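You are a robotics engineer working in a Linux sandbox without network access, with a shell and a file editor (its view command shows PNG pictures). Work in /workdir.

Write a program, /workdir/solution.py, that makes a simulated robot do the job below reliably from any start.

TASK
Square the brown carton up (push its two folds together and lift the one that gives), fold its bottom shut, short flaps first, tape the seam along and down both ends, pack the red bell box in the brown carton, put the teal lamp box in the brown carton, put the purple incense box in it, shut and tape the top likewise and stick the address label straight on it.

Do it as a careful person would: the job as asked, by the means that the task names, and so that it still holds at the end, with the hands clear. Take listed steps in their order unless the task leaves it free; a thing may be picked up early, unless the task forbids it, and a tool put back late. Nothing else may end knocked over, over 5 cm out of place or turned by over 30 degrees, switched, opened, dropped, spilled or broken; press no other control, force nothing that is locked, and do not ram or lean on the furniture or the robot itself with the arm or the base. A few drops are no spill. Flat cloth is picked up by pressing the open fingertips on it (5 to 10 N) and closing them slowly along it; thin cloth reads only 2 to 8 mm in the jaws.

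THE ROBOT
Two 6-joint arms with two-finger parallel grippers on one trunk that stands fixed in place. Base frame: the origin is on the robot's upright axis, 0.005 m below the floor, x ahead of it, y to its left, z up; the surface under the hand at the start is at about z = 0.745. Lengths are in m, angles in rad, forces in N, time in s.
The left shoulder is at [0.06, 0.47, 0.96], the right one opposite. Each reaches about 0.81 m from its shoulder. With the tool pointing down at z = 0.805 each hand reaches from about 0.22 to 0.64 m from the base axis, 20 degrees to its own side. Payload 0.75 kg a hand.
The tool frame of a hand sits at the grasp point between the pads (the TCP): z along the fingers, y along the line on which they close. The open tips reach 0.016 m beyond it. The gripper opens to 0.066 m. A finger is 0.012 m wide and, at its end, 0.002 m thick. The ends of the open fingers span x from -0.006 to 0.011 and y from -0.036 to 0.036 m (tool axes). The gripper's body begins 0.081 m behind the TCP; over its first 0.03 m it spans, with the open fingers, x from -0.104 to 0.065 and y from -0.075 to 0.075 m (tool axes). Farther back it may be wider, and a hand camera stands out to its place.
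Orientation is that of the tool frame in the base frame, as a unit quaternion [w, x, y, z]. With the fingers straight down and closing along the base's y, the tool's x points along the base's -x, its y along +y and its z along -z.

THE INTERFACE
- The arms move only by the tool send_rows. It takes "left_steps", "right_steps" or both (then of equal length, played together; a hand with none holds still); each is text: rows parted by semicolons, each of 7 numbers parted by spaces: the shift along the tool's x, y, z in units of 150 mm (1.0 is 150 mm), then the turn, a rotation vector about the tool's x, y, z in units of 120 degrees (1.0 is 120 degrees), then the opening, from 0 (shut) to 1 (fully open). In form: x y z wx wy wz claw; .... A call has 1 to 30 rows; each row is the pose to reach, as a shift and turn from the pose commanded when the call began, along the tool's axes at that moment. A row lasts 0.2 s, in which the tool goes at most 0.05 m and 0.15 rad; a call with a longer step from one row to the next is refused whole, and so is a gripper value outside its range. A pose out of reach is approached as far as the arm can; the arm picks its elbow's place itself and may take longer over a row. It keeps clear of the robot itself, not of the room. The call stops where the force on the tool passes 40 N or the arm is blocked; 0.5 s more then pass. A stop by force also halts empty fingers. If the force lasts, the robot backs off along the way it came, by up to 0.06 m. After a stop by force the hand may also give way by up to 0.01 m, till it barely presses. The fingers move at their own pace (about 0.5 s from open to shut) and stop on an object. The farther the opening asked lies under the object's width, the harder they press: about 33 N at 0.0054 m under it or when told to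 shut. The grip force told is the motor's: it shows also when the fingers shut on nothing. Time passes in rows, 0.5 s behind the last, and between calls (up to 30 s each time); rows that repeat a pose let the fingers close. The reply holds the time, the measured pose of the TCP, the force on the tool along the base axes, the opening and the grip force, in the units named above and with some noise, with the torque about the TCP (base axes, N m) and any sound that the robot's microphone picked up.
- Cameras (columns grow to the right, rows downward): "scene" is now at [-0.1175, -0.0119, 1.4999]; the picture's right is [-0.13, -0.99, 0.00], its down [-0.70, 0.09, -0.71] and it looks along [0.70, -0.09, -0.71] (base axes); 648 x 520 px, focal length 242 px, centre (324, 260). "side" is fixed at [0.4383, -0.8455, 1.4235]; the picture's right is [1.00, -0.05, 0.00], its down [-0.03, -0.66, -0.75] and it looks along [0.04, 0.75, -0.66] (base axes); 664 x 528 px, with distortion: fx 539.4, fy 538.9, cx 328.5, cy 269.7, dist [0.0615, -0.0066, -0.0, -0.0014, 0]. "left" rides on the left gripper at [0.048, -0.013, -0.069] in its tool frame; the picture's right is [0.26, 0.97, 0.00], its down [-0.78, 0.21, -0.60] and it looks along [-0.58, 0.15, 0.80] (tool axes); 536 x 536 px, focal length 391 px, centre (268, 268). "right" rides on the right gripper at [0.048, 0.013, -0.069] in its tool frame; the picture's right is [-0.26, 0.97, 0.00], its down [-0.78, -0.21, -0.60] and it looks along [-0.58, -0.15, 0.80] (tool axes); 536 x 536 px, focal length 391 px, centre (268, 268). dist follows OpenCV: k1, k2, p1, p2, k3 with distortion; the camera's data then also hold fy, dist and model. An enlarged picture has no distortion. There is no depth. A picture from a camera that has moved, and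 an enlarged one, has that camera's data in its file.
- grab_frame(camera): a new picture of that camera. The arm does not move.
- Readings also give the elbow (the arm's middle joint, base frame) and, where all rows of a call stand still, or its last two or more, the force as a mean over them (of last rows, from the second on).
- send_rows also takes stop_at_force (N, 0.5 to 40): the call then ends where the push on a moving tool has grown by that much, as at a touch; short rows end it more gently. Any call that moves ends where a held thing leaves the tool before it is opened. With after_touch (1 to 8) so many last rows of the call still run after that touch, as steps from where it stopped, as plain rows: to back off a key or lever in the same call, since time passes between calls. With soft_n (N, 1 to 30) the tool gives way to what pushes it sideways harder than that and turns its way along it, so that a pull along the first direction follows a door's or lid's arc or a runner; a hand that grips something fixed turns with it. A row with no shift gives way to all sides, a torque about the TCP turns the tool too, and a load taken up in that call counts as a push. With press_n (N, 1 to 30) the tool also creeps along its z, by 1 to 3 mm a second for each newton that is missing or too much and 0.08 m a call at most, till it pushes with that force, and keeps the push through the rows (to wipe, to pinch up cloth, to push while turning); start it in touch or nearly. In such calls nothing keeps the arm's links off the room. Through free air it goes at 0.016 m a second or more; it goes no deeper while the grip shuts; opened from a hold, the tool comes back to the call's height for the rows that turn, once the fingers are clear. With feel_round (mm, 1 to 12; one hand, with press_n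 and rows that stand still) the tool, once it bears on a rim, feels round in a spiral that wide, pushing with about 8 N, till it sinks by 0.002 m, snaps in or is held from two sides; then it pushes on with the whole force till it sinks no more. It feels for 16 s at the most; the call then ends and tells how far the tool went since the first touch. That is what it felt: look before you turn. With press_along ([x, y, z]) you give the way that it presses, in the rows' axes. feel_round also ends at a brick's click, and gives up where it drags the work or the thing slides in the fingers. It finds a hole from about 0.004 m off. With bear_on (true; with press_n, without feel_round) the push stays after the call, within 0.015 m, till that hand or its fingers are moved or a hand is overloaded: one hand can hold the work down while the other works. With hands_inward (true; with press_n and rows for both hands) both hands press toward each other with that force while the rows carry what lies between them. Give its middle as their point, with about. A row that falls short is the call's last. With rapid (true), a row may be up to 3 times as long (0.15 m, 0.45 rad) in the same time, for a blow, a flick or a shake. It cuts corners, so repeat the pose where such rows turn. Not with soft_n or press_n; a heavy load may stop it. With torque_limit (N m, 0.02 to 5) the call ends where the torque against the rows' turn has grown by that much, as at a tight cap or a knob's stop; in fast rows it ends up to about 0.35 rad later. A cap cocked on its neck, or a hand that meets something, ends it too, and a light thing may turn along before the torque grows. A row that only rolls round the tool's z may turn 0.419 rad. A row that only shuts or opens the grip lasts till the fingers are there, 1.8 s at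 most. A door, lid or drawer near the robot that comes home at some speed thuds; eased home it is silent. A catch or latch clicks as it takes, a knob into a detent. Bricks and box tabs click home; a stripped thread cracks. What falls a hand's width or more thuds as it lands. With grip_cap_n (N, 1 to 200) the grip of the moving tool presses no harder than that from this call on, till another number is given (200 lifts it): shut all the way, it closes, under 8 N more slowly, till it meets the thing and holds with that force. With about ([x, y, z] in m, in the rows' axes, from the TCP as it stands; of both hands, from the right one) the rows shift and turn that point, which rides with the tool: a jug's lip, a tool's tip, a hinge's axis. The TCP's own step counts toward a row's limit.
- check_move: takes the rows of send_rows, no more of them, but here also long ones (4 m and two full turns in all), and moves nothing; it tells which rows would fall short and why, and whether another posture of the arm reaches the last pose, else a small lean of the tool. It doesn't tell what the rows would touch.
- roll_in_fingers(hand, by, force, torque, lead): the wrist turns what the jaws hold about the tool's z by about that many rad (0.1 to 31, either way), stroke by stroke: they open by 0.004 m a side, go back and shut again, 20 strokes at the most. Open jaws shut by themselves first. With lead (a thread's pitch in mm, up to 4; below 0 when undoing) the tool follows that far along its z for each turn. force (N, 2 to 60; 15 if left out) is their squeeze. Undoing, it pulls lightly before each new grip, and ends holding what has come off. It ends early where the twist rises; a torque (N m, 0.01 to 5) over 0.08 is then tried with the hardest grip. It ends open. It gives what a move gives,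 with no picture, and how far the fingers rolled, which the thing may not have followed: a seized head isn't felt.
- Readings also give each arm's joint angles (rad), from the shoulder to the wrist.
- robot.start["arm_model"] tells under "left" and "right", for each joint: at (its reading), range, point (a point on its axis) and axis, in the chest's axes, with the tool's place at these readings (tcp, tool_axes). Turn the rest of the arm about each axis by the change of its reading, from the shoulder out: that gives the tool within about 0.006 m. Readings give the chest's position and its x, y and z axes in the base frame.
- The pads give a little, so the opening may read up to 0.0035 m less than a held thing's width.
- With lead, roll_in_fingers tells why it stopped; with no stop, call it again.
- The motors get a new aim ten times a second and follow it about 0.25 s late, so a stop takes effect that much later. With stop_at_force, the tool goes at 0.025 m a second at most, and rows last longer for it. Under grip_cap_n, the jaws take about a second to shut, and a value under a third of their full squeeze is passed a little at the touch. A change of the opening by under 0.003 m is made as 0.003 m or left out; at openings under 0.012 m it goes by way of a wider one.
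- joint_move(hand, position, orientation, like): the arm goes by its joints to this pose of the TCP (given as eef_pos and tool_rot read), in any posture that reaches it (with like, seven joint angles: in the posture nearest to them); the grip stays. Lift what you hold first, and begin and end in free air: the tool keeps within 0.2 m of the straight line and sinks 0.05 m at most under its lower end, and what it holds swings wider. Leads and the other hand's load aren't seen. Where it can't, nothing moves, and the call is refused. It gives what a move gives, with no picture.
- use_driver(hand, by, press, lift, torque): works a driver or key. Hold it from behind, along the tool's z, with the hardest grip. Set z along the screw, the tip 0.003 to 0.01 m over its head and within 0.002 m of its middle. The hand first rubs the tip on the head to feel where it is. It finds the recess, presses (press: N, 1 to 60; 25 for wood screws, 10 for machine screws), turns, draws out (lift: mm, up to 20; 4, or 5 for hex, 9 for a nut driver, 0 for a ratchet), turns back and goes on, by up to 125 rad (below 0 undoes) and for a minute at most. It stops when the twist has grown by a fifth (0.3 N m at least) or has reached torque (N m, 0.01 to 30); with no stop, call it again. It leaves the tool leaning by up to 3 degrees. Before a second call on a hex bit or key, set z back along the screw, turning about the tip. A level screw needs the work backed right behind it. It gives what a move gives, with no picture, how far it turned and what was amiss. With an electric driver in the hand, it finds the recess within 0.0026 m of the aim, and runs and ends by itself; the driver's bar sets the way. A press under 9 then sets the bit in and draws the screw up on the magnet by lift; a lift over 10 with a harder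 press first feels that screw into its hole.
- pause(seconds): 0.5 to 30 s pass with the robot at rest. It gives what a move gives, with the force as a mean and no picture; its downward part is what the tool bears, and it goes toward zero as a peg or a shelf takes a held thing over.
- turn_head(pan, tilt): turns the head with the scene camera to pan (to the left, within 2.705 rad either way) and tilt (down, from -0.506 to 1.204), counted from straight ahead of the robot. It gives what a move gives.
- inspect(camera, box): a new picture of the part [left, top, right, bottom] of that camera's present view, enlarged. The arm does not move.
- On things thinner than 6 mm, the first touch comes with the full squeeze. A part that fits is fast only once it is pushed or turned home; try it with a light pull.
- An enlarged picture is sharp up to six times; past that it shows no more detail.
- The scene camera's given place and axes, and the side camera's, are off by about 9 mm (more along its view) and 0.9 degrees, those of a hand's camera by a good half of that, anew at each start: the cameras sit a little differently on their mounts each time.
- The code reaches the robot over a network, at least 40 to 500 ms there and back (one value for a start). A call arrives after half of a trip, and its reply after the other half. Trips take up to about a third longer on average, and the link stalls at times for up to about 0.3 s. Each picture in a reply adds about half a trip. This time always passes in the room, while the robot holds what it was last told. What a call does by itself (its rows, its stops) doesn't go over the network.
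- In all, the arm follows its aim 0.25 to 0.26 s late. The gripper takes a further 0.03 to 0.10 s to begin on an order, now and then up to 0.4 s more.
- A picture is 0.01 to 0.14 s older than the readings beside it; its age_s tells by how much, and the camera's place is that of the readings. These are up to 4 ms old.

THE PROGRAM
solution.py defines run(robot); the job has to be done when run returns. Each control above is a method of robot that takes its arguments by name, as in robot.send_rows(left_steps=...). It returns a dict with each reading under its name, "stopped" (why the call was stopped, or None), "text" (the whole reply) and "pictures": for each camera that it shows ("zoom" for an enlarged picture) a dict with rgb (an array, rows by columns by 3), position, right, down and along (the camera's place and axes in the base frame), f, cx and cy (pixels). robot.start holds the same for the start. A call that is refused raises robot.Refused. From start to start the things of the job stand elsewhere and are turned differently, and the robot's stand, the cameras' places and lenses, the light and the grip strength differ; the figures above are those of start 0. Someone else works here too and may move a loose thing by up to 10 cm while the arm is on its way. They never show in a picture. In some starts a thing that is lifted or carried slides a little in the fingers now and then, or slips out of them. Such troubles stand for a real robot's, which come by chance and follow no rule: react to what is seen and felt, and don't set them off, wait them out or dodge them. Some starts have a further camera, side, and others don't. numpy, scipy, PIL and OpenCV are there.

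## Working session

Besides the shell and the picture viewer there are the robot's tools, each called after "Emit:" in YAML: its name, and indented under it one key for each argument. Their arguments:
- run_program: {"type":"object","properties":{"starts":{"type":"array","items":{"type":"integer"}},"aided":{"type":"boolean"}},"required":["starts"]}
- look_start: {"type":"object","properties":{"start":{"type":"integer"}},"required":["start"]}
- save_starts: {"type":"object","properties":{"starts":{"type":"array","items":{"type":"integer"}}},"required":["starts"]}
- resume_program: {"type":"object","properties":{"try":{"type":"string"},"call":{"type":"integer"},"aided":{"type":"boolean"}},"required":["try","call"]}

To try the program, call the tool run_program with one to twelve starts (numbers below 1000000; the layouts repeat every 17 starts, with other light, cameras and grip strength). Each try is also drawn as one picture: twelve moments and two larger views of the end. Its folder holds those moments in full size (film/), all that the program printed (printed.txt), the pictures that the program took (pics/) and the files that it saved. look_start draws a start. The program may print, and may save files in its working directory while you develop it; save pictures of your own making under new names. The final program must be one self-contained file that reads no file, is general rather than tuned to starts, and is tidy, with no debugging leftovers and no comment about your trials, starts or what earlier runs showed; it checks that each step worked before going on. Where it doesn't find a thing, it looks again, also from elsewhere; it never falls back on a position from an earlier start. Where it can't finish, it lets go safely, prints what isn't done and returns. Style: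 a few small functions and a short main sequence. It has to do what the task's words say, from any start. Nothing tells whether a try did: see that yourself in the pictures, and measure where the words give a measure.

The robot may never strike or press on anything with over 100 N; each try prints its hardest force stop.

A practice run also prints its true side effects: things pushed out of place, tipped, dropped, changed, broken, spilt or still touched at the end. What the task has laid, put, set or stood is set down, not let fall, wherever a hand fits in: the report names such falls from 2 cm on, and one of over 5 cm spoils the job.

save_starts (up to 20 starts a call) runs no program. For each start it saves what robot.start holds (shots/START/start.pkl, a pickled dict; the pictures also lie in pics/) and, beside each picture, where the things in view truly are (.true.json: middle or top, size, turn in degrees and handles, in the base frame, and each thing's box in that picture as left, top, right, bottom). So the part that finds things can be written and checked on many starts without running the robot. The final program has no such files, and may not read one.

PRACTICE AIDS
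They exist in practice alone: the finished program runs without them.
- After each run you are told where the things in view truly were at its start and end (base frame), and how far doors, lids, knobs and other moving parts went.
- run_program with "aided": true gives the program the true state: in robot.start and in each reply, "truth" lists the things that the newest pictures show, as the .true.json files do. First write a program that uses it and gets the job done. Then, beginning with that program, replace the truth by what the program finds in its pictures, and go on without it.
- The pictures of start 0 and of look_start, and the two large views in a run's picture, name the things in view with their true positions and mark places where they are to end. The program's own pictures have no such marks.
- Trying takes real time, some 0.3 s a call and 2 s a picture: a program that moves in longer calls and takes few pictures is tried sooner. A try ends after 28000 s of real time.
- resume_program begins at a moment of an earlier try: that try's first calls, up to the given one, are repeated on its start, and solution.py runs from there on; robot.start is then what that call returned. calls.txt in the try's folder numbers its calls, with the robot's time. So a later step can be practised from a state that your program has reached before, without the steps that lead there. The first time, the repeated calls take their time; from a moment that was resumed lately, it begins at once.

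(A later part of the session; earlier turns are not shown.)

Emit:
run_program:
  starts: [51,52,53,54,55,56,57,58,59,60,61,62]
  aided: true

```text
start 51: the program ran to its end; ended at 1730 s after 533 calls; force stops 0; side effects: none; picture: runs/103_start51/film.png
truly, at the start (base frame, m): brown carton middle [0.411, -0.132, 0.738], turned -82.0 degrees; red bell box middle [0.431, 0.189, 0.785], turned -82.0 degrees; brown carton inside top [0.367, -0.138, 0.824], turned -82.0 degrees; teal lamp box middle [0.445, 0.09, 0.778], turned -82.0 degrees; purple incense box middle [0.522, 0.151, 0.766], turned -82.0 degrees; address label middle [0.3, 0.12, 0.823], turned -82.0 degrees; label feeder middle [0.325, 0.124, 0.785], turned -82.0 degrees; order board middle [0.394, 0.133, 0.742], turned -82.0 degrees; brown carton left bottom flap middle [0.317, -0.11, 0.745], turned to 0.0 degrees (shut 90.0, open 0.0); brown carton front bottom flap middle [0.318, -0.145, 0.738], turned to 0.0 degrees (shut 90.0, open 0.0); brown carton left wall middle [0.406, -0.097, 0.745], turned to 2.0 degrees (shut 90.0, open 0.0); brown carton back bottom flap middle [0.342, -0.313, 0.747], turned to 0.0 degrees (shut 90.0, open 0.0); brown carton back wall middle [0.435, -0.3, 0.747], turned to 178.0 degrees (shut 90.0, open 0.0); brown carton left top flap middle [0.495, -0.085, 0.745], turned to 0.0 degrees (shut 90.0, open 0.0); brown carton front top flap middle [0.504, -0.119, 0.738], turned to 0.0 degrees (shut 90.0, open 0.0); brown carton right bottom flap middle [0.351, -0.348, 0.741], turned to -0.0 degrees (shut 90.0, open 0.0)
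truly, at the end (base frame, m): brown carton middle [0.455, -0.127, 0.788], turned -66.0 degrees; red bell box middle [0.41, -0.091, 0.78], turned -66.0 degrees; brown carton inside top [0.376, -0.162, 0.744], turned -66.0 degrees; teal lamp box middle [0.432, -0.145, 0.769], turned -156.0 degrees; purple incense box middle [0.333, -0.147, 0.761], turned -66.0 degrees; address label middle [0.333, -0.172, 0.841], turned -156.0 degrees; brown carton right top flap middle [0.408, -0.236, 0.834], turned to 92.0 degrees (shut 90.0, open 0.0); brown carton right wall middle [0.426, -0.275, 0.788], turned to 88.5 degrees (shut 90.0, open 0.0); brown carton back top flap middle [0.338, -0.184, 0.839], turned to 90.2 degrees (shut 90.0, open 0.0); brown carton front top flap middle [0.416, -0.144, 0.839], turned to 90.2 degrees (shut 90.0, open 0.0); red tape gun middle [0.46, -0.559, 0.777], turned 9.0 degrees; tape gun board middle [0.49, -0.55, 0.742], turned -82.0 degrees; brown carton right bottom flap middle [0.408, -0.236, 0.741], turned to 89.7 degrees (shut 90.0, open 0.0)
truly, parts that move: brown carton left bottom flap turns from 90 (shut) to 0 (open) degrees: 0 at the start, 0 to 104.1 on the way, 89.7 at the end; brown carton front bottom flap turns from 90 (shut) to 0 (open) degrees: 0 at the start, -0.9 to 90.3 on the way, 90 at the end; brown carton left wall turns from 90 (shut) to 0 (open) degrees: 2 at the start, 2 to 135 on the way, 88.5 at the end; brown carton back bottom flap turns from 90 (shut) to 0 (open) degrees: 0 at the start, -1.1 to 90.3 on the way, 90 at the end; brown carton back wall turns from 90 (shut) to 0 (open) degrees: 178 at the start, 45 to 178 on the way, 91.5 at the end; brown carton left top flap turns from 90 (shut) to 0 (open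) degrees: 0 at the start, 0 to 100.5 on the way, 89.9 at the end; brown carton front top flap turns from 90 (shut) to 0 (open) degrees: 0 at the start, -1 to 90.3 on the way, 90.2 at the end; brown carton right bottom flap turns from 90 (shut) to 0 (open) degrees: -0 at the start, -0 to 150.2 on the way, 89.7 at the end

start 52: the program ran to its end; ended at 1611 s after 539 calls; force stops 0; side effects: none; picture: runs/103_start52/film.png
truly, at the start (base frame, m): brown carton middle [0.416, -0.099, 0.747], turned -95.0 degrees; red bell box middle [0.521, 0.23, 0.794], turned -94.0 degrees; brown carton inside top [0.371, -0.096, 0.833], turned -95.0 degrees; teal lamp box middle [0.514, 0.13, 0.787], turned -94.0 degrees; purple incense box middle [0.603, 0.174, 0.775], turned -94.0 degrees; address label middle [0.378, 0.19, 0.832], turned -94.0 degrees; label feeder middle [0.404, 0.188, 0.794], turned -94.0 degrees; brown carton left bottom flap middle [0.329, -0.057, 0.753], turned to 0.0 degrees (shut 90.0, open 0.0); brown carton front bottom flap middle [0.322, -0.092, 0.747], turned to 0.0 degrees (shut 90.0, open 0.0); order board middle [0.473, 0.184, 0.751], turned -94.0 degrees; brown carton back bottom flap middle [0.308, -0.261, 0.756], turned to 0.0 degrees (shut 90.0, open 0.0); brown carton left wall middle [0.418, -0.064, 0.753], turned to 2.0 degrees (shut 90.0, open 0.0); brown carton right bottom flap middle [0.309, -0.296, 0.75], turned to -0.0 degrees (shut 90.0, open 0.0); brown carton back wall middle [0.402, -0.268, 0.756], turned to 178.0 degrees (shut 90.0, open 0.0); brown carton right wall middle [0.399, -0.304, 0.75], turned to 2.0 degrees (shut 90.0, open 0.0); brown carton left top flap middle [0.508, -0.071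, 0.753], turned to 0.0 degrees (shut 90.0, open 0.0)
truly, at the end (base frame, m): brown carton middle [0.468, -0.099, 0.797], turned -70.0 degrees; red bell box middle [0.424, -0.06, 0.789], turned -71.0 degrees; brown carton inside top [0.386, -0.128, 0.753], turned -70.0 degrees; teal lamp box middle [0.443, -0.116, 0.778], turned -158.0 degrees; purple incense box middle [0.344, -0.111, 0.77], turned -70.0 degrees; address label middle [0.343, -0.132, 0.85], turned -159.0 degrees; brown carton right top flap middle [0.412, -0.205, 0.843], turned to 91.7 degrees (shut 90.0, open 0.0); brown carton right wall middle [0.428, -0.245, 0.797], turned to 88.3 degrees (shut 90.0, open 0.0); red tape gun middle [0.387, -0.533, 0.786], turned 7.0 degrees; brown carton back top flap middle [0.346, -0.148, 0.848], turned to 90.2 degrees (shut 90.0, open 0.0); brown carton front top flap middle [0.427, -0.113, 0.848], turned to 90.2 degrees (shut 90.0, open 0.0); label feeder middle [0.404, 0.188, 0.794], turned -94.0 degrees; tape gun board middle [0.434, -0.507, 0.751], turned -87.0 degrees
truly, parts that move: brown carton left bottom flap turns from 90 (shut) to 0 (open) degrees: 0 at the start, 0 to 105.1 on the way, 89.7 at the end; brown carton front bottom flap turns from 90 (shut) to 0 (open) degrees: 0 at the start, -0.8 to 90.3 on the way, 90 at the end; brown carton back bottom flap turns from 90 (shut) to 0 (open) degrees: 0 at the start, -1.4 to 90.3 on the way, 90 at the end; brown carton left wall turns from 90 (shut) to 0 (open) degrees: 2 at the start, 2 to 135 on the way, 88.3 at the end; brown carton right bottom flap turns from 90 (shut) to 0 (open) degrees: -0 at the start, -0 to 149.4 on the way, 89.7 at the end; brown carton back wall turns from 90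 (shut) to 0 (open) degrees: 178 at the start, 45 to 178 on the way, 91.7 at the end; brown carton right wall turns from 90 (shut) to 0 (open) degrees: 2 at the start, 2 to 135 on the way, 88.3 at the end; brown carton left top flap turns from 90 (shut) to 0 (open) degrees: 0 at the start, 0 to 100.4 on the way, 90 at the end

start 53: the program ran to its end; ended at 1712 s after 532 calls; force stops 1, the hardest at 40 N; side effects: none; picture: runs/103_start53/film.png
truly, at the start (base frame, m): brown carton middle [0.491, -0.129, 0.735], turned -85.0 degrees; red bell box middle [0.504, 0.203, 0.782], turned -81.0 degrees; brown carton inside top [0.447, -0.132, 0.821], turned -85.0 degrees; teal lamp box middle [0.521, 0.104, 0.775], turned -81.0 degrees; purple incense box middle [0.596, 0.167, 0.763], turned -81.0 degrees; address label middle [0.374, 0.131, 0.82], turned -81.0 degrees; label feeder middle [0.4, 0.135, 0.782], turned -81.0 degrees; brown carton left bottom flap middle [0.398, -0.101, 0.741], turned to 0.0 degrees (shut 90.0, open 0.0); brown carton front bottom flap middle [0.397, -0.136, 0.735], turned to 0.0 degrees (shut 90.0, open 0.0); brown carton left wall middle [0.488, -0.094, 0.741], turned to 2.0 degrees (shut 90.0, open 0.0); order board middle [0.468, 0.146, 0.739], turned -81.0 degrees; brown carton back bottom flap middle [0.411, -0.306, 0.744], turned to 0.0 degrees (shut 90.0, open 0.0); brown carton right bottom flap middle [0.418, -0.34, 0.738], turned to -0.0 degrees (shut 90.0, open 0.0); brown carton back wall middle [0.505, -0.298, 0.744], turned to 178.0 degrees (shut 90.0, open 0.0); brown carton left top flap middle [0.578, -0.087, 0.741], turned to 0.0 degrees (shut 90.0, open 0.0)
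truly, at the end (base frame, m): brown carton middle [0.518, -0.129, 0.785], turned -74.0 degrees; red bell box middle [0.478, -0.088, 0.777], turned -74.0 degrees; brown carton inside top [0.434, -0.153, 0.741], turned -74.0 degrees; teal lamp box middle [0.491, -0.147, 0.766], turned -162.0 degrees; purple incense box middle [0.393, -0.134, 0.758], turned -74.0 degrees; address label middle [0.388, -0.157, 0.838], turned -163.0 degrees; brown carton right top flap middle [0.456, -0.231, 0.83], turned to 92.0 degrees (shut 90.0, open 0.0); brown carton right wall middle [0.469, -0.273, 0.785], turned to 88.1 degrees (shut 90.0, open 0.0); brown carton back top flap middle [0.394, -0.17, 0.836], turned to 90.2 degrees (shut 90.0, open 0.0); brown carton front top flap middle [0.476, -0.141, 0.836], turned to 90.2 degrees (shut 90.0, open 0.0); red tape gun middle [0.553, -0.544, 0.774], turned 9.0 degrees; brown carton back wall middle [0.353, -0.183, 0.785], turned to 91.9 degrees (shut 90.0, open 0.0); brown carton right bottom flap middle [0.456, -0.231, 0.738], turned to 89.7 degrees (shut 90.0, open 0.0)
truly, parts that move: brown carton left bottom flap turns from 90 (shut) to 0 (open) degrees: 0 at the start, 0 to 107.5 on the way, 89.7 at the end; brown carton front bottom flap turns from 90 (shut) to 0 (open) degrees: 0 at the start, -0.9 to 90.3 on the way, 90 at the end; brown carton left wall turns from 90 (shut) to 0 (open) degrees: 2 at the start, 2 to 135 on the way, 88.1 at the end; brown carton back bottom flap turns from 90 (shut) to 0 (open) degrees: 0 at the start, -13.6 to 90.3 on the way, 90 at the end; brown carton right bottom flap turns from 90 (shut) to 0 (open) degrees: -0 at the start, -0 to 150.1 on the way, 89.7 at the end; brown carton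 back wall turns from 90 (shut) to 0 (open) degrees: 178 at the start, 45 to 178 on the way, 91.9 at the end; brown carton left top flap turns from 90 (shut) to 0 (open) degrees: 0 at the start, 0 to 100.5 on the way, 90 at the end; brown carton right wall turns from 90 (shut) to 0 (open) degrees: 2 at the start, 2 to 135 on the way, 88.1 at the end

start 54: the program ran to its end; ended at 1728 s after 519 calls; force stops 0; side effects: none; picture: runs/103_start54/film.png
truly, at the start (base frame, m): brown carton middle [0.44, -0.085, 0.733], turned -83.0 degrees; red bell box middle [0.528, 0.228, 0.78], turned -94.0 degrees; brown carton inside top [0.395, -0.09, 0.819], turned -83.0 degrees; teal lamp box middle [0.521, 0.128, 0.773], turned -94.0 degrees; purple incense box middle [0.609, 0.172, 0.761], turned -94.0 degrees; address label middle [0.384, 0.188, 0.818], turned -94.0 degrees; label feeder middle [0.41, 0.186, 0.78], turned -94.0 degrees; order board middle [0.479, 0.181, 0.737], turned -94.0 degrees; brown carton left bottom flap middle [0.346, -0.061, 0.74], turned to 0.0 degrees (shut 90.0, open 0.0); brown carton front bottom flap middle [0.346, -0.096, 0.733], turned to 0.0 degrees (shut 90.0, open 0.0); brown carton left wall middle [0.435, -0.05, 0.74], turned to 2.0 degrees (shut 90.0, open 0.0); brown carton back bottom flap middle [0.368, -0.265, 0.743], turned to 0.0 degrees (shut 90.0, open 0.0); brown carton left top flap middle [0.524, -0.038, 0.74], turned to 0.0 degrees (shut 90.0, open 0.0); brown carton right bottom flap middle [0.376, -0.299, 0.736], turned to -0.0 degrees (shut 90.0, open 0.0); brown carton back wall middle [0.461, -0.253, 0.743], turned to 178.0 degrees (shut 90.0, open 0.0); brown carton front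 top flap middle [0.533, -0.073, 0.733], turned to 0.0 degrees (shut 90.0, open 0.0)
truly, at the end (base frame, m): brown carton middle [0.476, -0.093, 0.783], turned -68.0 degrees; red bell box middle [0.43, -0.053, 0.776], turned -71.0 degrees; brown carton inside top [0.395, -0.125, 0.739], turned -68.0 degrees; teal lamp box middle [0.453, -0.112, 0.764], turned -159.0 degrees; purple incense box middle [0.354, -0.11, 0.756], turned -68.0 degrees; address label middle [0.349, -0.129, 0.836], turned -157.0 degrees; brown carton right top flap middle [0.424, -0.2, 0.829], turned to 91.2 degrees (shut 90.0, open 0.0); brown carton right wall middle [0.441, -0.24, 0.783], turned to 88.8 degrees (shut 90.0, open 0.0); red tape gun middle [0.445, -0.506, 0.772], turned 4.0 degrees; brown carton back top flap middle [0.356, -0.144, 0.834], turned to 90.2 degrees (shut 90.0, open 0.0); brown carton front top flap middle [0.436, -0.109, 0.834], turned to 90.2 degrees (shut 90.0, open 0.0); label feeder middle [0.411, 0.186, 0.78], turned -94.0 degrees; tape gun board middle [0.468, -0.501, 0.737], turned -86.0 degrees
truly, parts that move: brown carton left bottom flap turns from 90 (shut) to 0 (open) degrees: 0 at the start, 0 to 105.9 on the way, 89.7 at the end; brown carton front bottom flap turns from 90 (shut) to 0 (open) degrees: 0 at the start, -0.9 to 90.3 on the way, 90 at the end; brown carton left wall turns from 90 (shut) to 0 (open) degrees: 2 at the start, 2 to 135 on the way, 88.8 at the end; brown carton back bottom flap turns from 90 (shut) to 0 (open) degrees: 0 at the start, -0.7 to 90.3 on the way, 90 at the end; brown carton left top flap turns from 90 (shut) to 0 (open) degrees: 0 at the start, 0 to 100.5 on the way, 89.9 at the end; brown carton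 right bottom flap turns from 90 (shut) to 0 (open) degrees: -0 at the start, -0 to 150 on the way, 89.7 at the end; brown carton back wall turns from 90 (shut) to 0 (open) degrees: 178 at the start, 45 to 178 on the way, 91.2 at the end; brown carton front top flap turns from 90 (shut) to 0 (open) degrees: 0 at the start, -2.5 to 90.3 on the way, 90.2 at the end

start 55: the program ran to its end; ended at 1584 s after 521 calls; force stops 0; side effects: none; picture: runs/103_start55/film.png
truly, at the start (base frame, m): brown carton middle [0.423, -0.133, 0.749], turned -80.0 degrees; red bell box middle [0.485, 0.208, 0.797], turned -87.0 degrees; brown carton inside top [0.379, -0.14, 0.836], turned -80.0 degrees; teal lamp box middle [0.49, 0.108, 0.789], turned -87.0 degrees; purple incense box middle [0.572, 0.163, 0.777], turned -87.0 degrees; address label middle [0.348, 0.15, 0.834], turned -87.0 degrees; brown carton back wall middle [0.452, -0.3, 0.759], turned to 178.0 degrees (shut 90.0, open 0.0); brown carton back bottom flap middle [0.36, -0.316, 0.759], turned to 0.0 degrees (shut 90.0, open 0.0); brown carton front bottom flap middle [0.331, -0.149, 0.749], turned to 0.0 degrees (shut 90.0, open 0.0); brown carton left wall middle [0.417, -0.098, 0.756], turned to 2.0 degrees (shut 90.0, open 0.0); brown carton left bottom flap middle [0.329, -0.114, 0.756], turned to 0.0 degrees (shut 90.0, open 0.0); brown carton back top flap middle [0.545, -0.284, 0.759], turned to 0.0 degrees (shut 90.0, open 0.0); brown carton front top flap middle [0.516, -0.117, 0.749], turned to 0.0 degrees (shut 90.0, open 0.0); brown carton left top flap middle [0.506, -0.083, 0.756], turned to 0.0 degrees (shut 90.0, open 0.0); label feeder middle [0.374, 0.152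, 0.797], turned -87.0 degrees; order board middle [0.443, 0.156, 0.753], turned -87.0 degrees
truly, at the end (base frame, m): brown carton middle [0.478, -0.137, 0.8], turned -72.0 degrees; red bell box middle [0.436, -0.098, 0.792], turned -71.0 degrees; brown carton inside top [0.395, -0.164, 0.755], turned -72.0 degrees; teal lamp box middle [0.454, -0.156, 0.781], turned -161.0 degrees; purple incense box middle [0.355, -0.148, 0.772], turned -72.0 degrees; address label middle [0.352, -0.171, 0.852], turned -160.0 degrees; brown carton right top flap middle [0.419, -0.242, 0.844], turned to 92.6 degrees (shut 90.0, open 0.0); brown carton right wall middle [0.433, -0.283, 0.8], turned to 87.9 degrees (shut 90.0, open 0.0); brown carton back top flap middle [0.356, -0.183, 0.85], turned to 90.2 degrees (shut 90.0, open 0.0); brown carton front top flap middle [0.437, -0.151, 0.85], turned to 90.2 degrees (shut 90.0, open 0.0); red tape gun middle [0.534, -0.59, 0.788], turned 24.0 degrees; brown carton back wall middle [0.315, -0.196, 0.8], turned to 92.1 degrees (shut 90.0, open 0.0); brown carton left top flap middle [0.374, -0.092, 0.846], turned to 89.9 degrees (shut 90.0, open 0.0); label feeder middle [0.374, 0.152, 0.797], turned -87.0 degrees
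truly, parts that move: brown carton back wall turns from 90 (shut) to 0 (open) degrees: 178 at the start, 45 to 178 on the way, 92.1 at the end; brown carton back bottom flap turns from 90 (shut) to 0 (open) degrees: 0 at the start, -1.2 to 90.3 on the way, 90 at the end; brown carton front bottom flap turns from 90 (shut) to 0 (open) degrees: 0 at the start, -0.2 to 90.3 on the way, 90 at the end; brown carton left wall turns from 90 (shut) to 0 (open) degrees: 2 at the start, 2 to 135 on the way, 87.9 at the end; brown carton left bottom flap turns from 90 (shut) to 0 (open) degrees: 0 at the start, 0 to 108.4 on the way, 89.7 at the end; brown carton back top flap turns from 90 (shut) to 0 (open) degrees: 0 at the start, -0.9 to 90.3 on the way, 90.2 at the end; brown carton front top flap turns from 90 (shut) to 0 (open) degrees: 0 at the start, -0.9 to 90.3 on the way, 90.2 at the end; brown carton left top flap turns from 90 (shut) to 0 (open) degrees: 0 at the start, 0 to 100.5 on the way, 89.9 at the end

start 56: the program ran to its end; ended at 1638 s after 538 calls; force stops 0; side effects: none; picture: runs/103_start56/film.png
truly, at the start (base frame, m): brown carton middle [0.407, -0.077, 0.742], turned -79.0 degrees; red bell box middle [0.443, 0.223, 0.79], turned -86.0 degrees; brown carton inside top [0.363, -0.086, 0.829], turned -79.0 degrees; teal lamp box middle [0.449, 0.123, 0.782], turned -86.0 degrees; purple incense box middle [0.531, 0.178, 0.77], turned -86.0 degrees; address label middle [0.306, 0.164, 0.828], turned -86.0 degrees; brown carton left bottom flap middle [0.312, -0.059, 0.749], turned to 0.0 degrees (shut 90.0, open 0.0); brown carton front bottom flap middle [0.315, -0.095, 0.742], turned to 0.0 degrees (shut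 90.0, open 0.0); brown carton left wall middle [0.4, -0.043, 0.749], turned to 2.0 degrees (shut 90.0, open 0.0); label feeder middle [0.332, 0.166, 0.79], turned -86.0 degrees; brown carton left top flap middle [0.489, -0.026, 0.749], turned to 0.0 degrees (shut 90.0, open 0.0); brown carton back bottom flap middle [0.346, -0.262, 0.752], turned to 0.0 degrees (shut 90.0, open 0.0); brown carton front top flap middle [0.499, -0.06, 0.742], turned to 0.0 degrees (shut 90.0, open 0.0); brown carton back wall middle [0.438, -0.244, 0.752], turned to 178.0 degrees (shut 90.0, open 0.0); brown carton right bottom flap middle [0.356, -0.295, 0.745], turned to -0.0 degrees (shut 90.0, open 0.0); order board middle [0.401, 0.17, 0.746], turned -86.0 degrees
truly, at the end (base frame, m): brown carton middle [0.434, -0.091, 0.793], turned -66.0 degrees; red bell box middle [0.387, -0.052, 0.785], turned -66.0 degrees; brown carton inside top [0.355, -0.127, 0.748], turned -66.0 degrees; teal lamp box middle [0.411, -0.11, 0.774], turned -156.0 degrees; purple incense box middle [0.313, -0.115, 0.765], turned -64.0 degrees; address label middle [0.308, -0.135, 0.845], turned -155.0 degrees; brown carton right top flap middle [0.387, -0.2, 0.84], turned to 90.0 degrees (shut 90.0, open 0.0); brown carton right wall middle [0.405, -0.239, 0.793], turned to 88.9 degrees (shut 90.0, open 0.0); red tape gun middle [0.534, -0.529, 0.781], turned 16.0 degrees; brown carton back top flap middle [0.316, -0.148, 0.843], turned to 90.2 degrees (shut 90.0, open 0.0); brown carton front top flap middle [0.394, -0.109, 0.843], turned to 90.2 degrees (shut 90.0, open 0.0); tape gun board middle [0.56, -0.513, 0.746], turned -72.0 degrees; label feeder middle [0.333, 0.165, 0.79], turned -86.0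 degrees
truly, parts that move: brown carton left bottom flap turns from 90 (shut) to 0 (open) degrees: 0 at the start, 0 to 107.5 on the way, 89.7 at the end; brown carton front bottom flap turns from 90 (shut) to 0 (open) degrees: 0 at the start, -1 to 90.3 on the way, 90 at the end; brown carton left wall turns from 90 (shut) to 0 (open) degrees: 2 at the start, 2 to 135 on the way, 88.9 at the end; brown carton left top flap turns from 90 (shut) to 0 (open) degrees: 0 at the start, 0 to 100.5 on the way, 89.9 at the end; brown carton back bottom flap turns from 90 (shut) to 0 (open) degrees: 0 at the start, -2.1 to 90.3 on the way, 90 at the end; brown carton front top flap turns from 90 (shut) to 0 (open) degrees: 0 at the start, -1.1 to 90.3 on the way, 90.2 at the end; brown carton back wall turns from 90 (shut) to 0 (open) degrees: 178 at the start, 45 to 178 on the way, 91.1 at the end; brown carton right bottom flap turns from 90 (shut) to 0 (open) degrees: -0 at the start, -0 to 150.5 on the way, 89.7 at the end

start 57: the program ran to its end; ended at 1714 s after 554 calls; force stops 7, the hardest at 40 N; side effects: order gun is still touched; picture: runs/103_start57/film.png
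truly, at the start (base frame, m): red bell box middle [0.556, 0.175, 0.792], turned -97.0 degrees; brown carton inside top [0.392, -0.101, 0.831], turned -94.0 degrees; teal lamp box middle [0.545, 0.075, 0.785], turned -97.0 degrees; purple incense box middle [0.635, 0.115, 0.773], turned -97.0 degrees; address label middle [0.411, 0.141, 0.83], turned -97.0 degrees; brown carton left bottom flap middle [0.349, -0.063, 0.752], turned to 0.0 degrees (shut 90.0, open 0.0); brown carton front bottom flap middle [0.343, -0.098, 0.745], turned to 0.0 degrees (shut 90.0, open 0.0); brown carton back bottom flap middle [0.331, -0.267, 0.754], turned to 0.0 degrees (shut 90.0, open 0.0); brown carton left wall middle [0.439, -0.069, 0.752], turned to 2.0 degrees (shut 90.0, open 0.0); brown carton back wall middle [0.425, -0.274, 0.754], turned to 178.0 degrees (shut 90.0, open 0.0); label feeder middle [0.437, 0.138, 0.792], turned -97.0 degrees; brown carton left top flap middle [0.528, -0.076, 0.752], turned to 0.0 degrees (shut 90.0, open 0.0); brown carton front top flap middle [0.53, -0.111, 0.745], turned to 0.0 degrees (shut 90.0, open 0.0)
truly, at the end (base frame, m): brown carton middle [0.51, -0.093, 0.795], turned -73.0 degrees; red bell box middle [0.467, -0.049, 0.787], turned -71.0 degrees; brown carton inside top [0.427, -0.119, 0.751], turned -73.0 degrees; teal lamp box middle [0.485, -0.11, 0.776], turned -163.0 degrees; purple incense box middle [0.388, -0.103, 0.768], turned -73.0 degrees; address label middle [0.411, 0.141, 0.83], turned -97.0 degrees; red tape gun middle [0.3, 0.015, 1.005], turned -114.0 degrees; brown carton left top flap middle [0.406, -0.045, 0.842], turned to 90.0 degrees (shut 90.0, open 0.0); brown carton left wall middle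 [0.392, -0.004, 0.795], turned to 88.4 degrees (shut 90.0, open 0.0); label feeder middle [0.437, 0.138, 0.792], turned -97.0 degrees; brown carton back top flap middle [0.387, -0.136, 0.846], turned to 90.2 degrees (shut 90.0, open 0.0); brown carton front top flap middle [0.469, -0.106, 0.846], turned to 90.3 degrees (shut 90.0, open 0.0); brown carton left bottom flap middle [0.406, -0.045, 0.748], turned to 89.7 degrees (shut 90.0, open 0.0); brown carton back wall middle [0.345, -0.149, 0.795], turned to 91.6 degrees (shut 90.0, open 0.0); order board middle [0.506, 0.13, 0.749], turned -97.0 degrees; brown carton right top flap middle [0.45, -0.197, 0.841], turned to 91.2 degrees (shut 90.0, open 0.0)
truly, parts that move: brown carton left bottom flap turns from 90 (shut) to 0 (open) degrees: 0 at the start, 0 to 104.8 on the way, 89.7 at the end; brown carton front bottom flap turns from 90 (shut) to 0 (open) degrees: 0 at the start, -1.1 to 90.3 on the way, 90 at the end; brown carton back bottom flap turns from 90 (shut) to 0 (open) degrees: 0 at the start, -0.3 to 90.3 on the way, 90 at the end; brown carton left wall turns from 90 (shut) to 0 (open) degrees: 2 at the start, 2 to 135 on the way, 88.4 at the end; brown carton back wall turns from 90 (shut) to 0 (open) degrees: 178 at the start, 45 to 178 on the way, 91.6 at the end; brown carton left top flap turns from 90 (shut) to 0 (open) degrees: 0 at the start, -0.2 to 100.5 on the way, 90 at the end; brown carton front top flap turns from 90 (shut) to 0 (open) degrees: 0 at the start, -0.5 to 90.3 on the way, 90.3 at the end; brown carton back top flap turns from 90 (shut) to 0 (open) degrees: 0 at the start, -0.7 to 90.3 on the way, 90.2 at the end

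start 58: the program ran to its end; ended at 1895 s after 549 calls; force stops 3, the hardest at 40 N; side effects: none; picture: runs/103_start58/film.png
truly, at the start (base frame, m): brown carton middle [0.455, -0.114, 0.751], turned -80.0 degrees; red bell box middle [0.517, 0.196, 0.798], turned -81.0 degrees; brown carton inside top [0.411, -0.122, 0.837], turned -80.0 degrees; teal lamp box middle [0.533, 0.098, 0.791], turned -81.0 degrees; purple incense box middle [0.609, 0.161, 0.779], turned -81.0 degrees; address label middle [0.387, 0.125, 0.836], turned -81.0 degrees; label feeder middle [0.413, 0.129, 0.798], turned -81.0 degrees; brown carton left bottom flap middle [0.36, -0.095, 0.757], turned to 0.0 degrees (shut 90.0, open 0.0); order board middle [0.481, 0.14, 0.755], turned -81.0 degrees; brown carton front bottom flap middle [0.362, -0.131, 0.751], turned to 0.0 degrees (shut 90.0, open 0.0); brown carton left wall middle [0.448, -0.079, 0.757], turned to 2.0 degrees (shut 90.0, open 0.0); brown carton back bottom flap middle [0.393, -0.298, 0.76], turned to 0.0 degrees (shut 90.0, open 0.0); brown carton left top flap middle [0.537, -0.063, 0.757], turned to 0.0 degrees (shut 90.0, open 0.0); brown carton right bottom flap middle [0.403, -0.332, 0.754], turned to -0.0 degrees (shut 90.0, open 0.0); brown carton back wall middle [0.486, -0.281, 0.76], turned to 178.0 degrees (shut 90.0, open 0.0); brown carton front top flap middle [0.547, -0.096, 0.751], turned to 0.0 degrees (shut 90.0, open 0.0)
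truly, at the end (base frame, m): brown carton middle [0.52, -0.135, 0.801], turned -70.0 degrees; red bell box middle [0.474, -0.094, 0.793], turned -70.0 degrees; brown carton inside top [0.439, -0.165, 0.757], turned -70.0 degrees; teal lamp box middle [0.495, -0.15, 0.782], turned -161.0 degrees; purple incense box middle [0.398, -0.148, 0.774], turned -71.0 degrees; address label middle [0.395, -0.171, 0.854], turned -159.0 degrees; brown carton right top flap middle [0.465, -0.241, 0.847], turned to 91.7 degrees (shut 90.0, open 0.0); brown carton right wall middle [0.481, -0.281, 0.801], turned to 88.3 degrees (shut 90.0, open 0.0); brown carton back top flap middle [0.399, -0.184, 0.852], turned to 90.2 degrees (shut 90.0, open 0.0); brown carton front top flap middle [0.48, -0.15, 0.852], turned to 90.1 degrees (shut 90.0, open 0.0); brown carton back wall middle [0.359, -0.199, 0.801], turned to 91.7 degrees (shut 90.0, open 0.0); red tape gun middle [0.564, -0.552, 0.79], turned 8.0 degrees; brown carton right bottom flap middle [0.465, -0.241, 0.754], turned to 89.7 degrees (shut 90.0, open 0.0); brown carton left top flap middle [0.414, -0.092, 0.848], turned to 89.9 degrees (shut 90.0, open 0.0); label feeder middle [0.413, 0.129, 0.798], turned -81.0 degrees
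truly, parts that move: brown carton left bottom flap turns from 90 (shut) to 0 (open) degrees: 0 at the start, 0 to 107.3 on the way, 89.7 at the end; brown carton front bottom flap turns from 90 (shut) to 0 (open) degrees: 0 at the start, 0 to 90.3 on the way, 90 at the end; brown carton left wall turns from 90 (shut) to 0 (open) degrees: 2 at the start, 2 to 135 on the way, 88.3 at the end; brown carton back bottom flap turns from 90 (shut) to 0 (open) degrees: 0 at the start, -9.1 to 90.3 on the way, 90 at the end; brown carton left top flap turns from 90 (shut) to 0 (open) degrees: 0 at the start, -0.6 to 100.5 on the way, 89.9 at the end; brown carton right bottom flap turns from 90 (shut) to 0 (open) degrees: -0 at the start, -0 to 150.5 on the way, 89.7 at the end; brown carton back wall turns from 90 (shut) to 0 (open) degrees: 178 at the start, 45 to 178 on the way, 91.7 at the end; brown carton front top flap turns from 90 (shut) to 0 (open) degrees: 0 at the start, -0.7 to 90.3 on the way, 90.1 at the end

start 59: the program ran to its end; ended at 1685 s after 559 calls; force stops 0; side effects: none; picture: runs/103_start59/film.png
truly, at the start (base frame, m): brown carton middle [0.443, -0.138, 0.739], turned -86.0 degrees; red bell box middle [0.488, 0.18, 0.786], turned -86.0 degrees; brown carton inside top [0.399, -0.141, 0.825], turned -86.0 degrees; teal lamp box middle [0.494, 0.08, 0.779], turned -86.0 degrees; purple incense box middle [0.576, 0.136, 0.767], turned -86.0 degrees; address label middle [0.351, 0.121, 0.824], turned -86.0 degrees; label feeder middle [0.377, 0.123, 0.786], turned -86.0 degrees; brown carton left bottom flap middle [0.351, -0.109, 0.746], turned to 0.0 degrees (shut 90.0, open 0.0); order board middle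 [0.446, 0.127, 0.743], turned -86.0 degrees; brown carton front bottom flap middle [0.35, -0.144, 0.739], turned to 0.0 degrees (shut 90.0, open 0.0); brown carton left wall middle [0.441, -0.103, 0.746], turned to 2.0 degrees (shut 90.0, open 0.0); brown carton back bottom flap middle [0.361, -0.314, 0.749], turned to 0.0 degrees (shut 90.0, open 0.0); brown carton back wall middle [0.454, -0.308, 0.749], turned to 178.0 degrees (shut 90.0, open 0.0); brown carton right bottom flap middle [0.367, -0.349, 0.742], turned to -0.0 degrees (shut 90.0, open 0.0); brown carton left top flap middle [0.531, -0.098, 0.746], turned to 0.0 degrees (shut 90.0, open 0.0); brown carton front top flap middle [0.537, -0.132, 0.739], turned to 0.0 degrees (shut 90.0, open 0.0)
truly, at the end (base frame, m): brown carton middle [0.459, -0.15, 0.789], turned -78.0 degrees; red bell box middle [0.421, -0.107, 0.782], turned -77.0 degrees; brown carton inside top [0.374, -0.169, 0.745], turned -78.0 degrees; teal lamp box middle [0.432, -0.162, 0.77], turned -168.0 degrees; purple incense box middle [0.334, -0.147, 0.762], turned -77.0 degrees; address label middle [0.33, -0.169, 0.842], turned -166.0 degrees; brown carton right top flap middle [0.391, -0.248, 0.835], turned to 91.1 degrees (shut 90.0, open 0.0); brown carton right wall middle [0.401, -0.29, 0.789], turned to 88.6 degrees (shut 90.0, open 0.0); brown carton front top flap middle [0.417, -0.159, 0.84], turned to 90.2 degrees (shut 90.0, open 0.0); brown carton back top flap middle [0.332, -0.182, 0.84], turned to 90.2 degrees (shut 90.0, open 0.0); red tape gun middle [0.46, -0.568, 0.778], turned 4.0 degrees; brown carton right bottom flap middle [0.391, -0.248, 0.742], turned to 89.7 degrees (shut 90.0, open 0.0); brown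 carton left top flap middle [0.358, -0.094, 0.836], turned to 89.9 degrees (shut 90.0, open 0.0); tape gun board middle [0.491, -0.561, 0.743], turned -86.0 degrees
truly, parts that move: brown carton left bottom flap turns from 90 (shut) to 0 (open) degrees: 0 at the start, 0 to 105.6 on the way, 89.7 at the end; brown carton front bottom flap turns from 90 (shut) to 0 (open) degrees: 0 at the start, -0.1 to 90.3 on the way, 90 at the end; brown carton left wall turns from 90 (shut) to 0 (open) degrees: 2 at the start, 2 to 135 on the way, 88.6 at the end; brown carton back bottom flap turns from 90 (shut) to 0 (open) degrees: 0 at the start, -0.3 to 90.3 on the way, 90 at the end; brown carton back wall turns from 90 (shut) to 0 (open) degrees: 178 at the start, 45 to 178 on the way, 91.4 at the end; brown carton right bottom flap turns from 90 (shut) to 0 (open) degrees: -0 at the start, -0 to 149 on the way, 89.7 at the end; brown carton left top flap turns from 90 (shut) to 0 (open) degrees: 0 at the start, 0 to 100.5 on the way, 89.9 at the end; brown carton front top flap turns from 90 (shut) to 0 (open) degrees: 0 at the start, -1.2 to 90.3 on the way, 90.2 at the end

start 60: the program ran to its end; ended at 1892 s after 542 calls; force stops 1, the hardest at 40 N; side effects: none; picture: runs/103_start60/film.png
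truly, at the start (base frame, m): brown carton middle [0.419, -0.1, 0.744], turned -97.0 degrees; red bell box middle [0.601, 0.188, 0.791], turned -102.0 degrees; brown carton inside top [0.375, -0.094, 0.83], turned -97.0 degrees; teal lamp box middle [0.58, 0.09, 0.784], turned -102.0 degrees; purple incense box middle [0.674, 0.121, 0.772], turned -102.0 degrees; address label middle [0.454, 0.169, 0.829], turned -102.0 degrees; brown carton back wall middle [0.397, -0.268, 0.753], turned to 178.0 degrees (shut 90.0, open 0.0); brown carton back bottom flap middle [0.304, -0.256, 0.753], turned to 0.0 degrees (shut 90.0, open 0.0); brown carton front bottom flap middle [0.326, -0.088, 0.744], turned to 0.0 degrees (shut 90.0, open 0.0); brown carton left wall middle [0.424, -0.065, 0.751], turned to 2.0 degrees (shut 90.0, open 0.0); label feeder middle [0.479, 0.163, 0.791], turned -102.0 degrees; brown carton left bottom flap middle [0.334, -0.053, 0.751], turned to 0.0 degrees (shut 90.0, open 0.0); brown carton back top flap middle [0.49, -0.28, 0.753], turned to 0.0 degrees (shut 90.0, open 0.0); brown carton front top flap middle [0.512, -0.112, 0.744], turned to 0.0 degrees (shut 90.0, open 0.0); brown carton left top flap middle [0.513, -0.076, 0.751], turned to 0.0 degrees (shut 90.0, open 0.0); order board middle [0.547, 0.149, 0.748], turned -102.0 degrees
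truly, at the end (base frame, m): brown carton middle [0.494, -0.116, 0.794], turned -70.0 degrees; red bell box middle [0.451, -0.076, 0.786], turned -70.0 degrees; brown carton inside top [0.413, -0.145, 0.75], turned -70.0 degrees; teal lamp box middle [0.469, -0.135, 0.775], turned -161.0 degrees; purple incense box middle [0.371, -0.13, 0.767], turned -71.0 degrees; address label middle [0.372, -0.157, 0.847], turned -160.0 degrees; brown carton right top flap middle [0.439, -0.222, 0.84], turned to 91.2 degrees (shut 90.0, open 0.0); brown carton right wall middle [0.455, -0.262, 0.794], turned to 88.0 degrees (shut 90.0, open 0.0); brown carton back top flap middle [0.374, -0.166, 0.845], turned to 90.2 degrees (shut 90.0, open 0.0); brown carton front top flap middle [0.454, -0.13, 0.845], turned to 90.2 degrees (shut 90.0, open 0.0); red tape gun middle [0.356, -0.563, 0.783], turned 0.0 degrees; label feeder middle [0.48, 0.163, 0.791], turned -102.0 degrees; brown carton back wall middle [0.333, -0.18, 0.794], turned to 92.0 degrees (shut 90.0, open 0.0)
truly, parts that move: brown carton back wall turns from 90 (shut) to 0 (open) degrees: 178 at the start, 45 to 178 on the way, 92 at the end; brown carton back bottom flap turns from 90 (shut) to 0 (open) degrees: 0 at the start, -4.1 to 90.3 on the way, 90 at the end; brown carton front bottom flap turns from 90 (shut) to 0 (open) degrees: 0 at the start, -0.5 to 90.3 on the way, 90 at the end; brown carton left wall turns from 90 (shut) to 0 (open) degrees: 2 at the start, 2 to 135 on the way, 88 at the end; brown carton left bottom flap turns from 90 (shut) to 0 (open) degrees: 0 at the start, 0 to 108.1 on the way, 89.7 at the end; brown carton back top flap turns from 90 (shut) to 0 (open) degrees: 0 at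 the start, -0.2 to 90.3 on the way, 90.2 at the end; brown carton front top flap turns from 90 (shut) to 0 (open) degrees: 0 at the start, -0.8 to 90.3 on the way, 90.2 at the end; brown carton left top flap turns from 90 (shut) to 0 (open) degrees: 0 at the start, 0 to 100.6 on the way, 90 at the end

start 61: the program ran to its end; ended at 1733 s after 548 calls; force stops 2, the hardest at 40 N; side effects: none; picture: runs/103_start61/film.png
truly, at the start (base frame, m): brown carton middle [0.395, -0.15, 0.739], turned -69.0 degrees; red bell box middle [0.482, 0.181, 0.787], turned -88.0 degrees; brown carton inside top [0.354, -0.166, 0.826], turned -69.0 degrees; teal lamp box middle [0.485, 0.081, 0.779], turned -88.0 degrees; purple incense box middle [0.568, 0.133, 0.767], turned -88.0 degrees; address label middle [0.343, 0.127, 0.824], turned -88.0 degrees; brown carton left wall middle [0.382, -0.117, 0.746], turned to 2.0 degrees (shut 90.0, open 0.0); brown carton left bottom flap middle [0.299, -0.15, 0.746], turned to 0.0 degrees (shut 90.0, open 0.0); brown carton front bottom flap middle [0.308, -0.184, 0.739], turned to 0.0 degrees (shut 90.0, open 0.0); label feeder middle [0.369, 0.128, 0.787], turned -88.0 degrees; brown carton left top flap middle [0.466, -0.085, 0.746], turned to 0.0 degrees (shut 90.0, open 0.0); brown carton back wall middle [0.456, -0.308, 0.749], turned to 178.0 degrees (shut 90.0, open 0.0); brown carton front top flap middle [0.483, -0.116, 0.739], turned to 0.0 degrees (shut 90.0, open 0.0); brown carton back bottom flap middle [0.369, -0.342, 0.749], turned to 0.0 degrees (shut 90.0, open 0.0); brown carton back top flap middle [0.544, -0.275, 0.749], turned to 0.0 degrees (shut 90.0, open 0.0); brown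 carton right wall middle [0.469, -0.341, 0.742], turned to 2.0 degrees (shut 90.0, open 0.0)
truly, at the end (base frame, m): brown carton middle [0.495, -0.135, 0.79], turned -74.0 degrees; red bell box middle [0.454, -0.093, 0.782], turned -75.0 degrees; brown carton inside top [0.412, -0.159, 0.745], turned -74.0 degrees; teal lamp box middle [0.47, -0.15, 0.771], turned -164.0 degrees; purple incense box middle [0.37, -0.14, 0.762], turned -74.0 degrees; address label middle [0.369, -0.166, 0.842], turned -164.0 degrees; brown carton right top flap middle [0.433, -0.237, 0.836], turned to 90.0 degrees (shut 90.0, open 0.0); brown carton right wall middle [0.446, -0.278, 0.79], turned to 88.6 degrees (shut 90.0, open 0.0); brown carton back top flap middle [0.371, -0.175, 0.84], turned to 90.2 degrees (shut 90.0, open 0.0); brown carton front top flap middle [0.454, -0.147, 0.84], turned to 90.2 degrees (shut 90.0, open 0.0); red tape gun middle [0.447, -0.552, 0.778], turned 12.0 degrees; brown carton back wall middle [0.33, -0.187, 0.79], turned to 91.4 degrees (shut 90.0, open 0.0); brown carton right bottom flap middle [0.433, -0.237, 0.743], turned to 89.7 degrees (shut 90.0, open 0.0); tape gun board middle [0.466, -0.543, 0.743], turned -78.0 degrees; brown carton left top flap middle [0.392, -0.085, 0.836], turned to 89.9 degrees (shut 90.0, open 0.0)
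truly, parts that move: brown carton left wall turns from 90 (shut) to 0 (open) degrees: 2 at the start, 2 to 135 on the way, 88.6 at the end; brown carton left bottom flap turns from 90 (shut) to 0 (open) degrees: 0 at the start, -1 to 107.3 on the way, 89.7 at the end; brown carton front bottom flap turns from 90 (shut) to 0 (open) degrees: 0 at the start, -1.3 to 90.3 on the way, 90 at the end; brown carton left top flap turns from 90 (shut) to 0 (open) degrees: 0 at the start, 0 to 100.5 on the way, 89.9 at the end; brown carton back wall turns from 90 (shut) to 0 (open) degrees: 178 at the start, 45 to 178 on the way, 91.4 at the end; brown carton front top flap turns from 90 (shut) to 0 (open) degrees: 0 at the start, -0.8 to 90.3 on the way, 90.2 at the end; brown carton back bottom flap turns from 90 (shut) to 0 (open) degrees: 0 at the start, -3.2 to 90.3 on the way, 90 at the end; brown carton back top flap turns from 90 (shut) to 0 (open) degrees: 0 at the start, -0.7 to 90.3 on the way, 90.2 at the end

start 62: the program ran to its end; ended at 1661 s after 532 calls; force stops 0; side effects: none; picture: runs/103_start62/film.png
truly, at the start (base frame, m): brown carton middle [0.415, -0.123, 0.739], turned -114.0 degrees; red bell box middle [0.55, 0.154, 0.787], turned -104.0 degrees; brown carton inside top [0.374, -0.105, 0.826], turned -114.0 degrees; teal lamp box middle [0.526, 0.057, 0.78], turned -104.0 degrees; purple incense box middle [0.62, 0.085, 0.768], turned -104.0 degrees; address label middle [0.402, 0.139, 0.825], turned -104.0 degrees; red tape gun middle [0.332, -0.532, 0.779], turned -14.0 degrees; label feeder middle [0.427, 0.133, 0.787], turned -104.0 degrees; tape gun board middle [0.351, -0.54, 0.744], turned -103.0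 degrees; brown carton right top flap middle [0.414, -0.347, 0.742], turned to -0.0 degrees (shut 90.0, open 0.0); brown carton back top flap middle [0.432, -0.316, 0.749], turned to 0.0 degrees (shut 90.0, open 0.0); brown carton right wall middle [0.332, -0.311, 0.742], turned to 2.0 degrees (shut 90.0, open 0.0); order board middle [0.494, 0.116, 0.744], turned -104.0 degrees; brown carton back wall middle [0.346, -0.278, 0.749], turned to 178.0 degrees (shut 90.0, open 0.0); brown carton left bottom flap middle [0.346, -0.054, 0.746], turned to 0.0 degrees (shut 90.0, open 0.0); brown carton front bottom flap middle [0.329, -0.085, 0.739], turned to 0.0 degrees (shut 90.0, open 0.0)
truly, at the end (base frame, m): brown carton middle [0.447, -0.083, 0.79], turned -61.0 degrees; red bell box middle [0.4, -0.053, 0.782], turned -61.0 degrees; brown carton inside top [0.371, -0.125, 0.745], turned -61.0 degrees; teal lamp box middle [0.425, -0.107, 0.771], turned -149.0 degrees; purple incense box middle [0.327, -0.116, 0.763], turned -61.0 degrees; address label middle [0.328, -0.138, 0.843], turned -149.0 degrees; brown carton right top flap middle [0.41, -0.197, 0.836], turned to 91.1 degrees (shut 90.0, open 0.0); lantern plinth middle [0.795, -0.35, 1.423], turned -104.0 degrees; brown carton right wall middle [0.432, -0.234, 0.79], turned to 88.0 degrees (shut 90.0, open 0.0); lantern parts board middle [0.825, -0.358, 1.359], turned -104.0 degrees; red tape gun middle [0.338, -0.524, 0.779], turned -2.0 degrees; brown carton back top flap middle [0.336, -0.151, 0.841], turned to 90.2 degrees (shut 90.0, open 0.0); brown carton front top flap middle [0.409, -0.104, 0.841], turned to 90.2 degrees (shut 90.0, open 0.0)
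truly, parts that move: brown carton right top flap turns from 90 (shut) to 0 (open) degrees: -0 at the start, -0 to 149.7 on the way, 91.1 at the end; brown carton back top flap turns from 90 (shut) to 0 (open) degrees: 0 at the start, -0.2 to 90.3 on the way, 90.2 at the end; brown carton right wall turns from 90 (shut) to 0 (open) degrees: 2 at the start, 2 to 135 on the way, 88 at the end; brown carton back wall turns from 90 (shut) to 0 (open) degrees: 178 at the start, 45 to 178 on the way, 92 at the end; brown carton left bottom flap turns from 90 (shut) to 0 (open) degrees: 0 at the start, 0 to 106.9 on the way, 89.7 at the end; brown carton front bottom flap turns from 90 (shut) to 0 (open) degrees: 0 at the start, -0.4 to 90.3 on the way, 90 at the end; brown carton right bottom flap turns from 90 (shut) to 0 (open) degrees: -0 at the start, -0 to 149.5 on the way, 89.7 at the end; brown carton back bottom flap turns from 90 (shut) to 0 (open) degrees: 0 at the start, -0.8 to 90.3 on the way, 90 at the end
```

```bash
cd /workdir; ./odd.sh 103 | grep -v "^\[1[0-5]\] "
```

```text
## 103_start51
[133] standing [0.83] moved[18 1] -0 74.7 err[1 -1 2] -0 90
[367] pick:562: stopped in row 8 (right hand): the held thing left the tool
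0:6 1:86 2:119 3:152 4:201 5:222 6:255 7:264 8:293 9:394 10:441 11:465 12:498 13:507 end:533
## 103_start52
[207] lift:380: stopped in row 15 (right hand): the held thing left the tool
[217] tape gun [0.78] moved[-17 -28] 4 err[0 0] -0
[296] lying [0.85] moved[1 -7] 1 91.8 err[2 -5] 0 180
[512] standing [0.59, 0.56] moved[0 0] -0 91.6 err[0 0 0] -1 90 rtf=92
0:6 1:90 2:114 3:146 4:196 5:236 6:271 7:280 8:309 9:399 10:446 11:467 12:503 13:513 end:539
## 103_start53
[130] stand_up:179: stopped in row 11 (right hand): 40 N
[134] stand_up:179: right hand out of reach: row 1 (row 1: the arm can't take that pose from this posture; short by 0.0 m and 0.07
[137] stand_up:181: right hand out of reach: row 4 (row 4: joint 6 at its end (1 is at the shoulder); short by 0.008 m and 0.052 r
[290] lying [0.87] moved[3 -9] 2 91.9 err[0 -6] -0 180
0:6 1:87 2:120 3:158 4:208 5:229 6:265 7:274 8:303 9:391 10:436 11:460 12:497 13:506 end:532
## 103_start54
0:6 1:89 2:114 3:147 4:197 5:218 6:250 7:259 8:289 9:378 10:423 11:447 12:483 13:493 end:519
## 103_start55
[129] standing [0.8] moved[20 -2] 0 74.7 err[0 0 1] 0 90
0:6 1:90 2:115 3:148 4:197 5:218 6:253 7:262 8:292 9:380 10:425 11:449 12:486 13:495 end:521
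## 103_start56
[126] lying [0.6, 0.68] moved[48 2] 0 68.5 err[0 2] -0 0 lw=69
[141] standing [0.81] moved[16 1] -0 74.2 err[1 0 0] 0 90
0:6 1:93 2:127 3:160 4:209 5:230 6:269 7:278 8:307 9:394 10:439 11:463 12:503 13:512 end:538
## 103_start57
chose push_open [0.1, 16, 0] room 0 cpu 5
[272] tape gun [0.87] moved[6 -11] 6 err[0 0] -0
[290] lying [0.84] moved[6 -2] 0 91.8 err[0 -5] 0 180
[477] standing [0.8] moved[-2 22] -8 40.2 47.2 err[0 -1 0] -0 90 btf=40 ftf=47 ltf=88 lw=88
[488] tape gun [0.89] moved[6 -11] 6 err[0 0] -0
chose tape_left_end [-6, -0.07, 35, 38] room 0 cpu 0
TIGHT roll:428 right far -4
[545] tear_off:479: stopped (right hand): 40 N stopped (right hand): 40 N
[546] tear_off:479: stopped in row 4 (right hand): 40 N
[548] tear_off:479: stopped (right hand): 40 N stopped (right hand): 40 N
[549] tear_off:479: stopped in row 3 (right hand): 40 N
[551] tear_off:479: stopped (right hand): 40 N stopped (right hand): 40 N
[552] tear_off:479: stopped in row 3 (right hand): 40 N
FAILED Failed('a hand was stopped on its way') check:288 < recover:482 < send:474 < turn_joints:398 < tear_off:479 < tape_left_half:488 < lay_tape:501 [0.51, -0.093, 0.795] y-73.0 t90 lw=88
0:6 1:89 2:122 3:156 4:208 5:229 6:265 7:274 8:303 9:429 10:483 11:507
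## 103_start58
[133] stand_up:179: stopped in row 22 (right hand): 40 N
[283] standing [0.57, 0.56] moved[2 -2] 0 88.3 err[-1 0 -1] -0 90
[300] lying [0.87] moved[10 -4] 1 91.9 err[1 -6] -0 180
[496] tape_left_end:461: stopped in row 6 (left hand): 40 N
[497] tape_left_end:461: stopped (left hand): 40 N stopped (left hand): 40 N
[521] standing [0.55, 0.46] moved[1 -2] -0 90.4 err[1 -1 -1] -0 90 rtf=92
0:6 1:91 2:124 3:162 4:214 5:235 6:274 7:284 8:313 9:403 10:452 11:473 12:512 13:522 end:549
## 103_start59
[134] standing [0.82] moved[18 -2] -0 75.1 err[0 -1 1] 0 90
[346] pick:562: stopped in row 10 (right hand): the held thing left the tool
chose <lambda> [0.007, 0, 15, 68] room 0 cpu 1
[378] pick:562: stopped in row 6 (left hand): the held thing left the tool
chose <lambda> [0.007, 0, 0, 42] room 1 cpu 1
0:6 1:87 2:120 3:154 4:202 5:223 6:261 7:270 8:299 9:418 10:463 11:487 12:524 13:533 end:559
## 103_start60
[87] tape gun [0.81] moved[-28 -68] 13 err[5 -2] 0
[250] tape_left_end:461: stopped in row 7 (left hand): 40 N
0:6 1:88 2:121 3:155 4:206 5:227 6:271 7:280 8:309 9:399 10:446 11:470 12:507 13:516 end:542
## 103_start61
[121] lying [0.82] moved[43 0] -0 67.0 err[-1 5] 0 0 lw=69
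[136] standing [0.84] moved[17 -2] -0 74.5 err[-1 0 0] 0 90
[292] lying [0.92] moved[3 -7] 2 91.5 err[-1 -5] 0 180
[496] roll:428: heard: rip, snap, rip
[503] tear_off:479: stopped in row 3 (right hand): 40 N
[505] tear_off:479: stopped (right hand): 40 N stopped (right hand): 40 N
[511] lower_gun:514: right hand out of reach: row 13 (row 13: the arm can't take that pose from this posture; short by 0.009 m and
[512] lower_gun:514: right hand out of reach: row 1 (row 1: the arm can't take that pose from this posture; short by 0.013 m and 0
[512] REFUSED joint_move it found no way there; nothing moved
[519] tape gun [0.88] moved[16 -5] -1 err[0 0] -0
0:6 1:89 2:122 3:155 4:204 5:225 6:267 7:276 8:305 9:393 10:440 11:464 12:510 13:521 end:547
## 103_start62
[137] standing [0.8] moved[22 0] 0 79.4 err[0 0 4] -0 90
[212] lift:378: right hand out of reach: row 11 (row 11: the arm would meet the robot's body; short by 0.006 m and 0.0 rad)
[228] tape gun in the hand [0.65] moved[0 -7] 3 err[-3 0 5] 3
[265] tape gun [0.81] moved[12 -9] 12 err[0 -1] 0
[283] lying [0.9] moved[4 -8] 1 92.1 err[1 -6] 0 180
chose <lambda> [0.007, 0, 28, 35] room -1 cpu 0
[443] tape gun [0.79] moved[12 -9] 12 err[0 -1] 0
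[504] tape gun [0.85] moved[9 -11] 13 err[0 -1] 1
0:6 1:90 2:123 3:155 4:204 5:225 6:258 7:267 8:296 9:391 10:438 11:463 12:497 13:506 end:532
```

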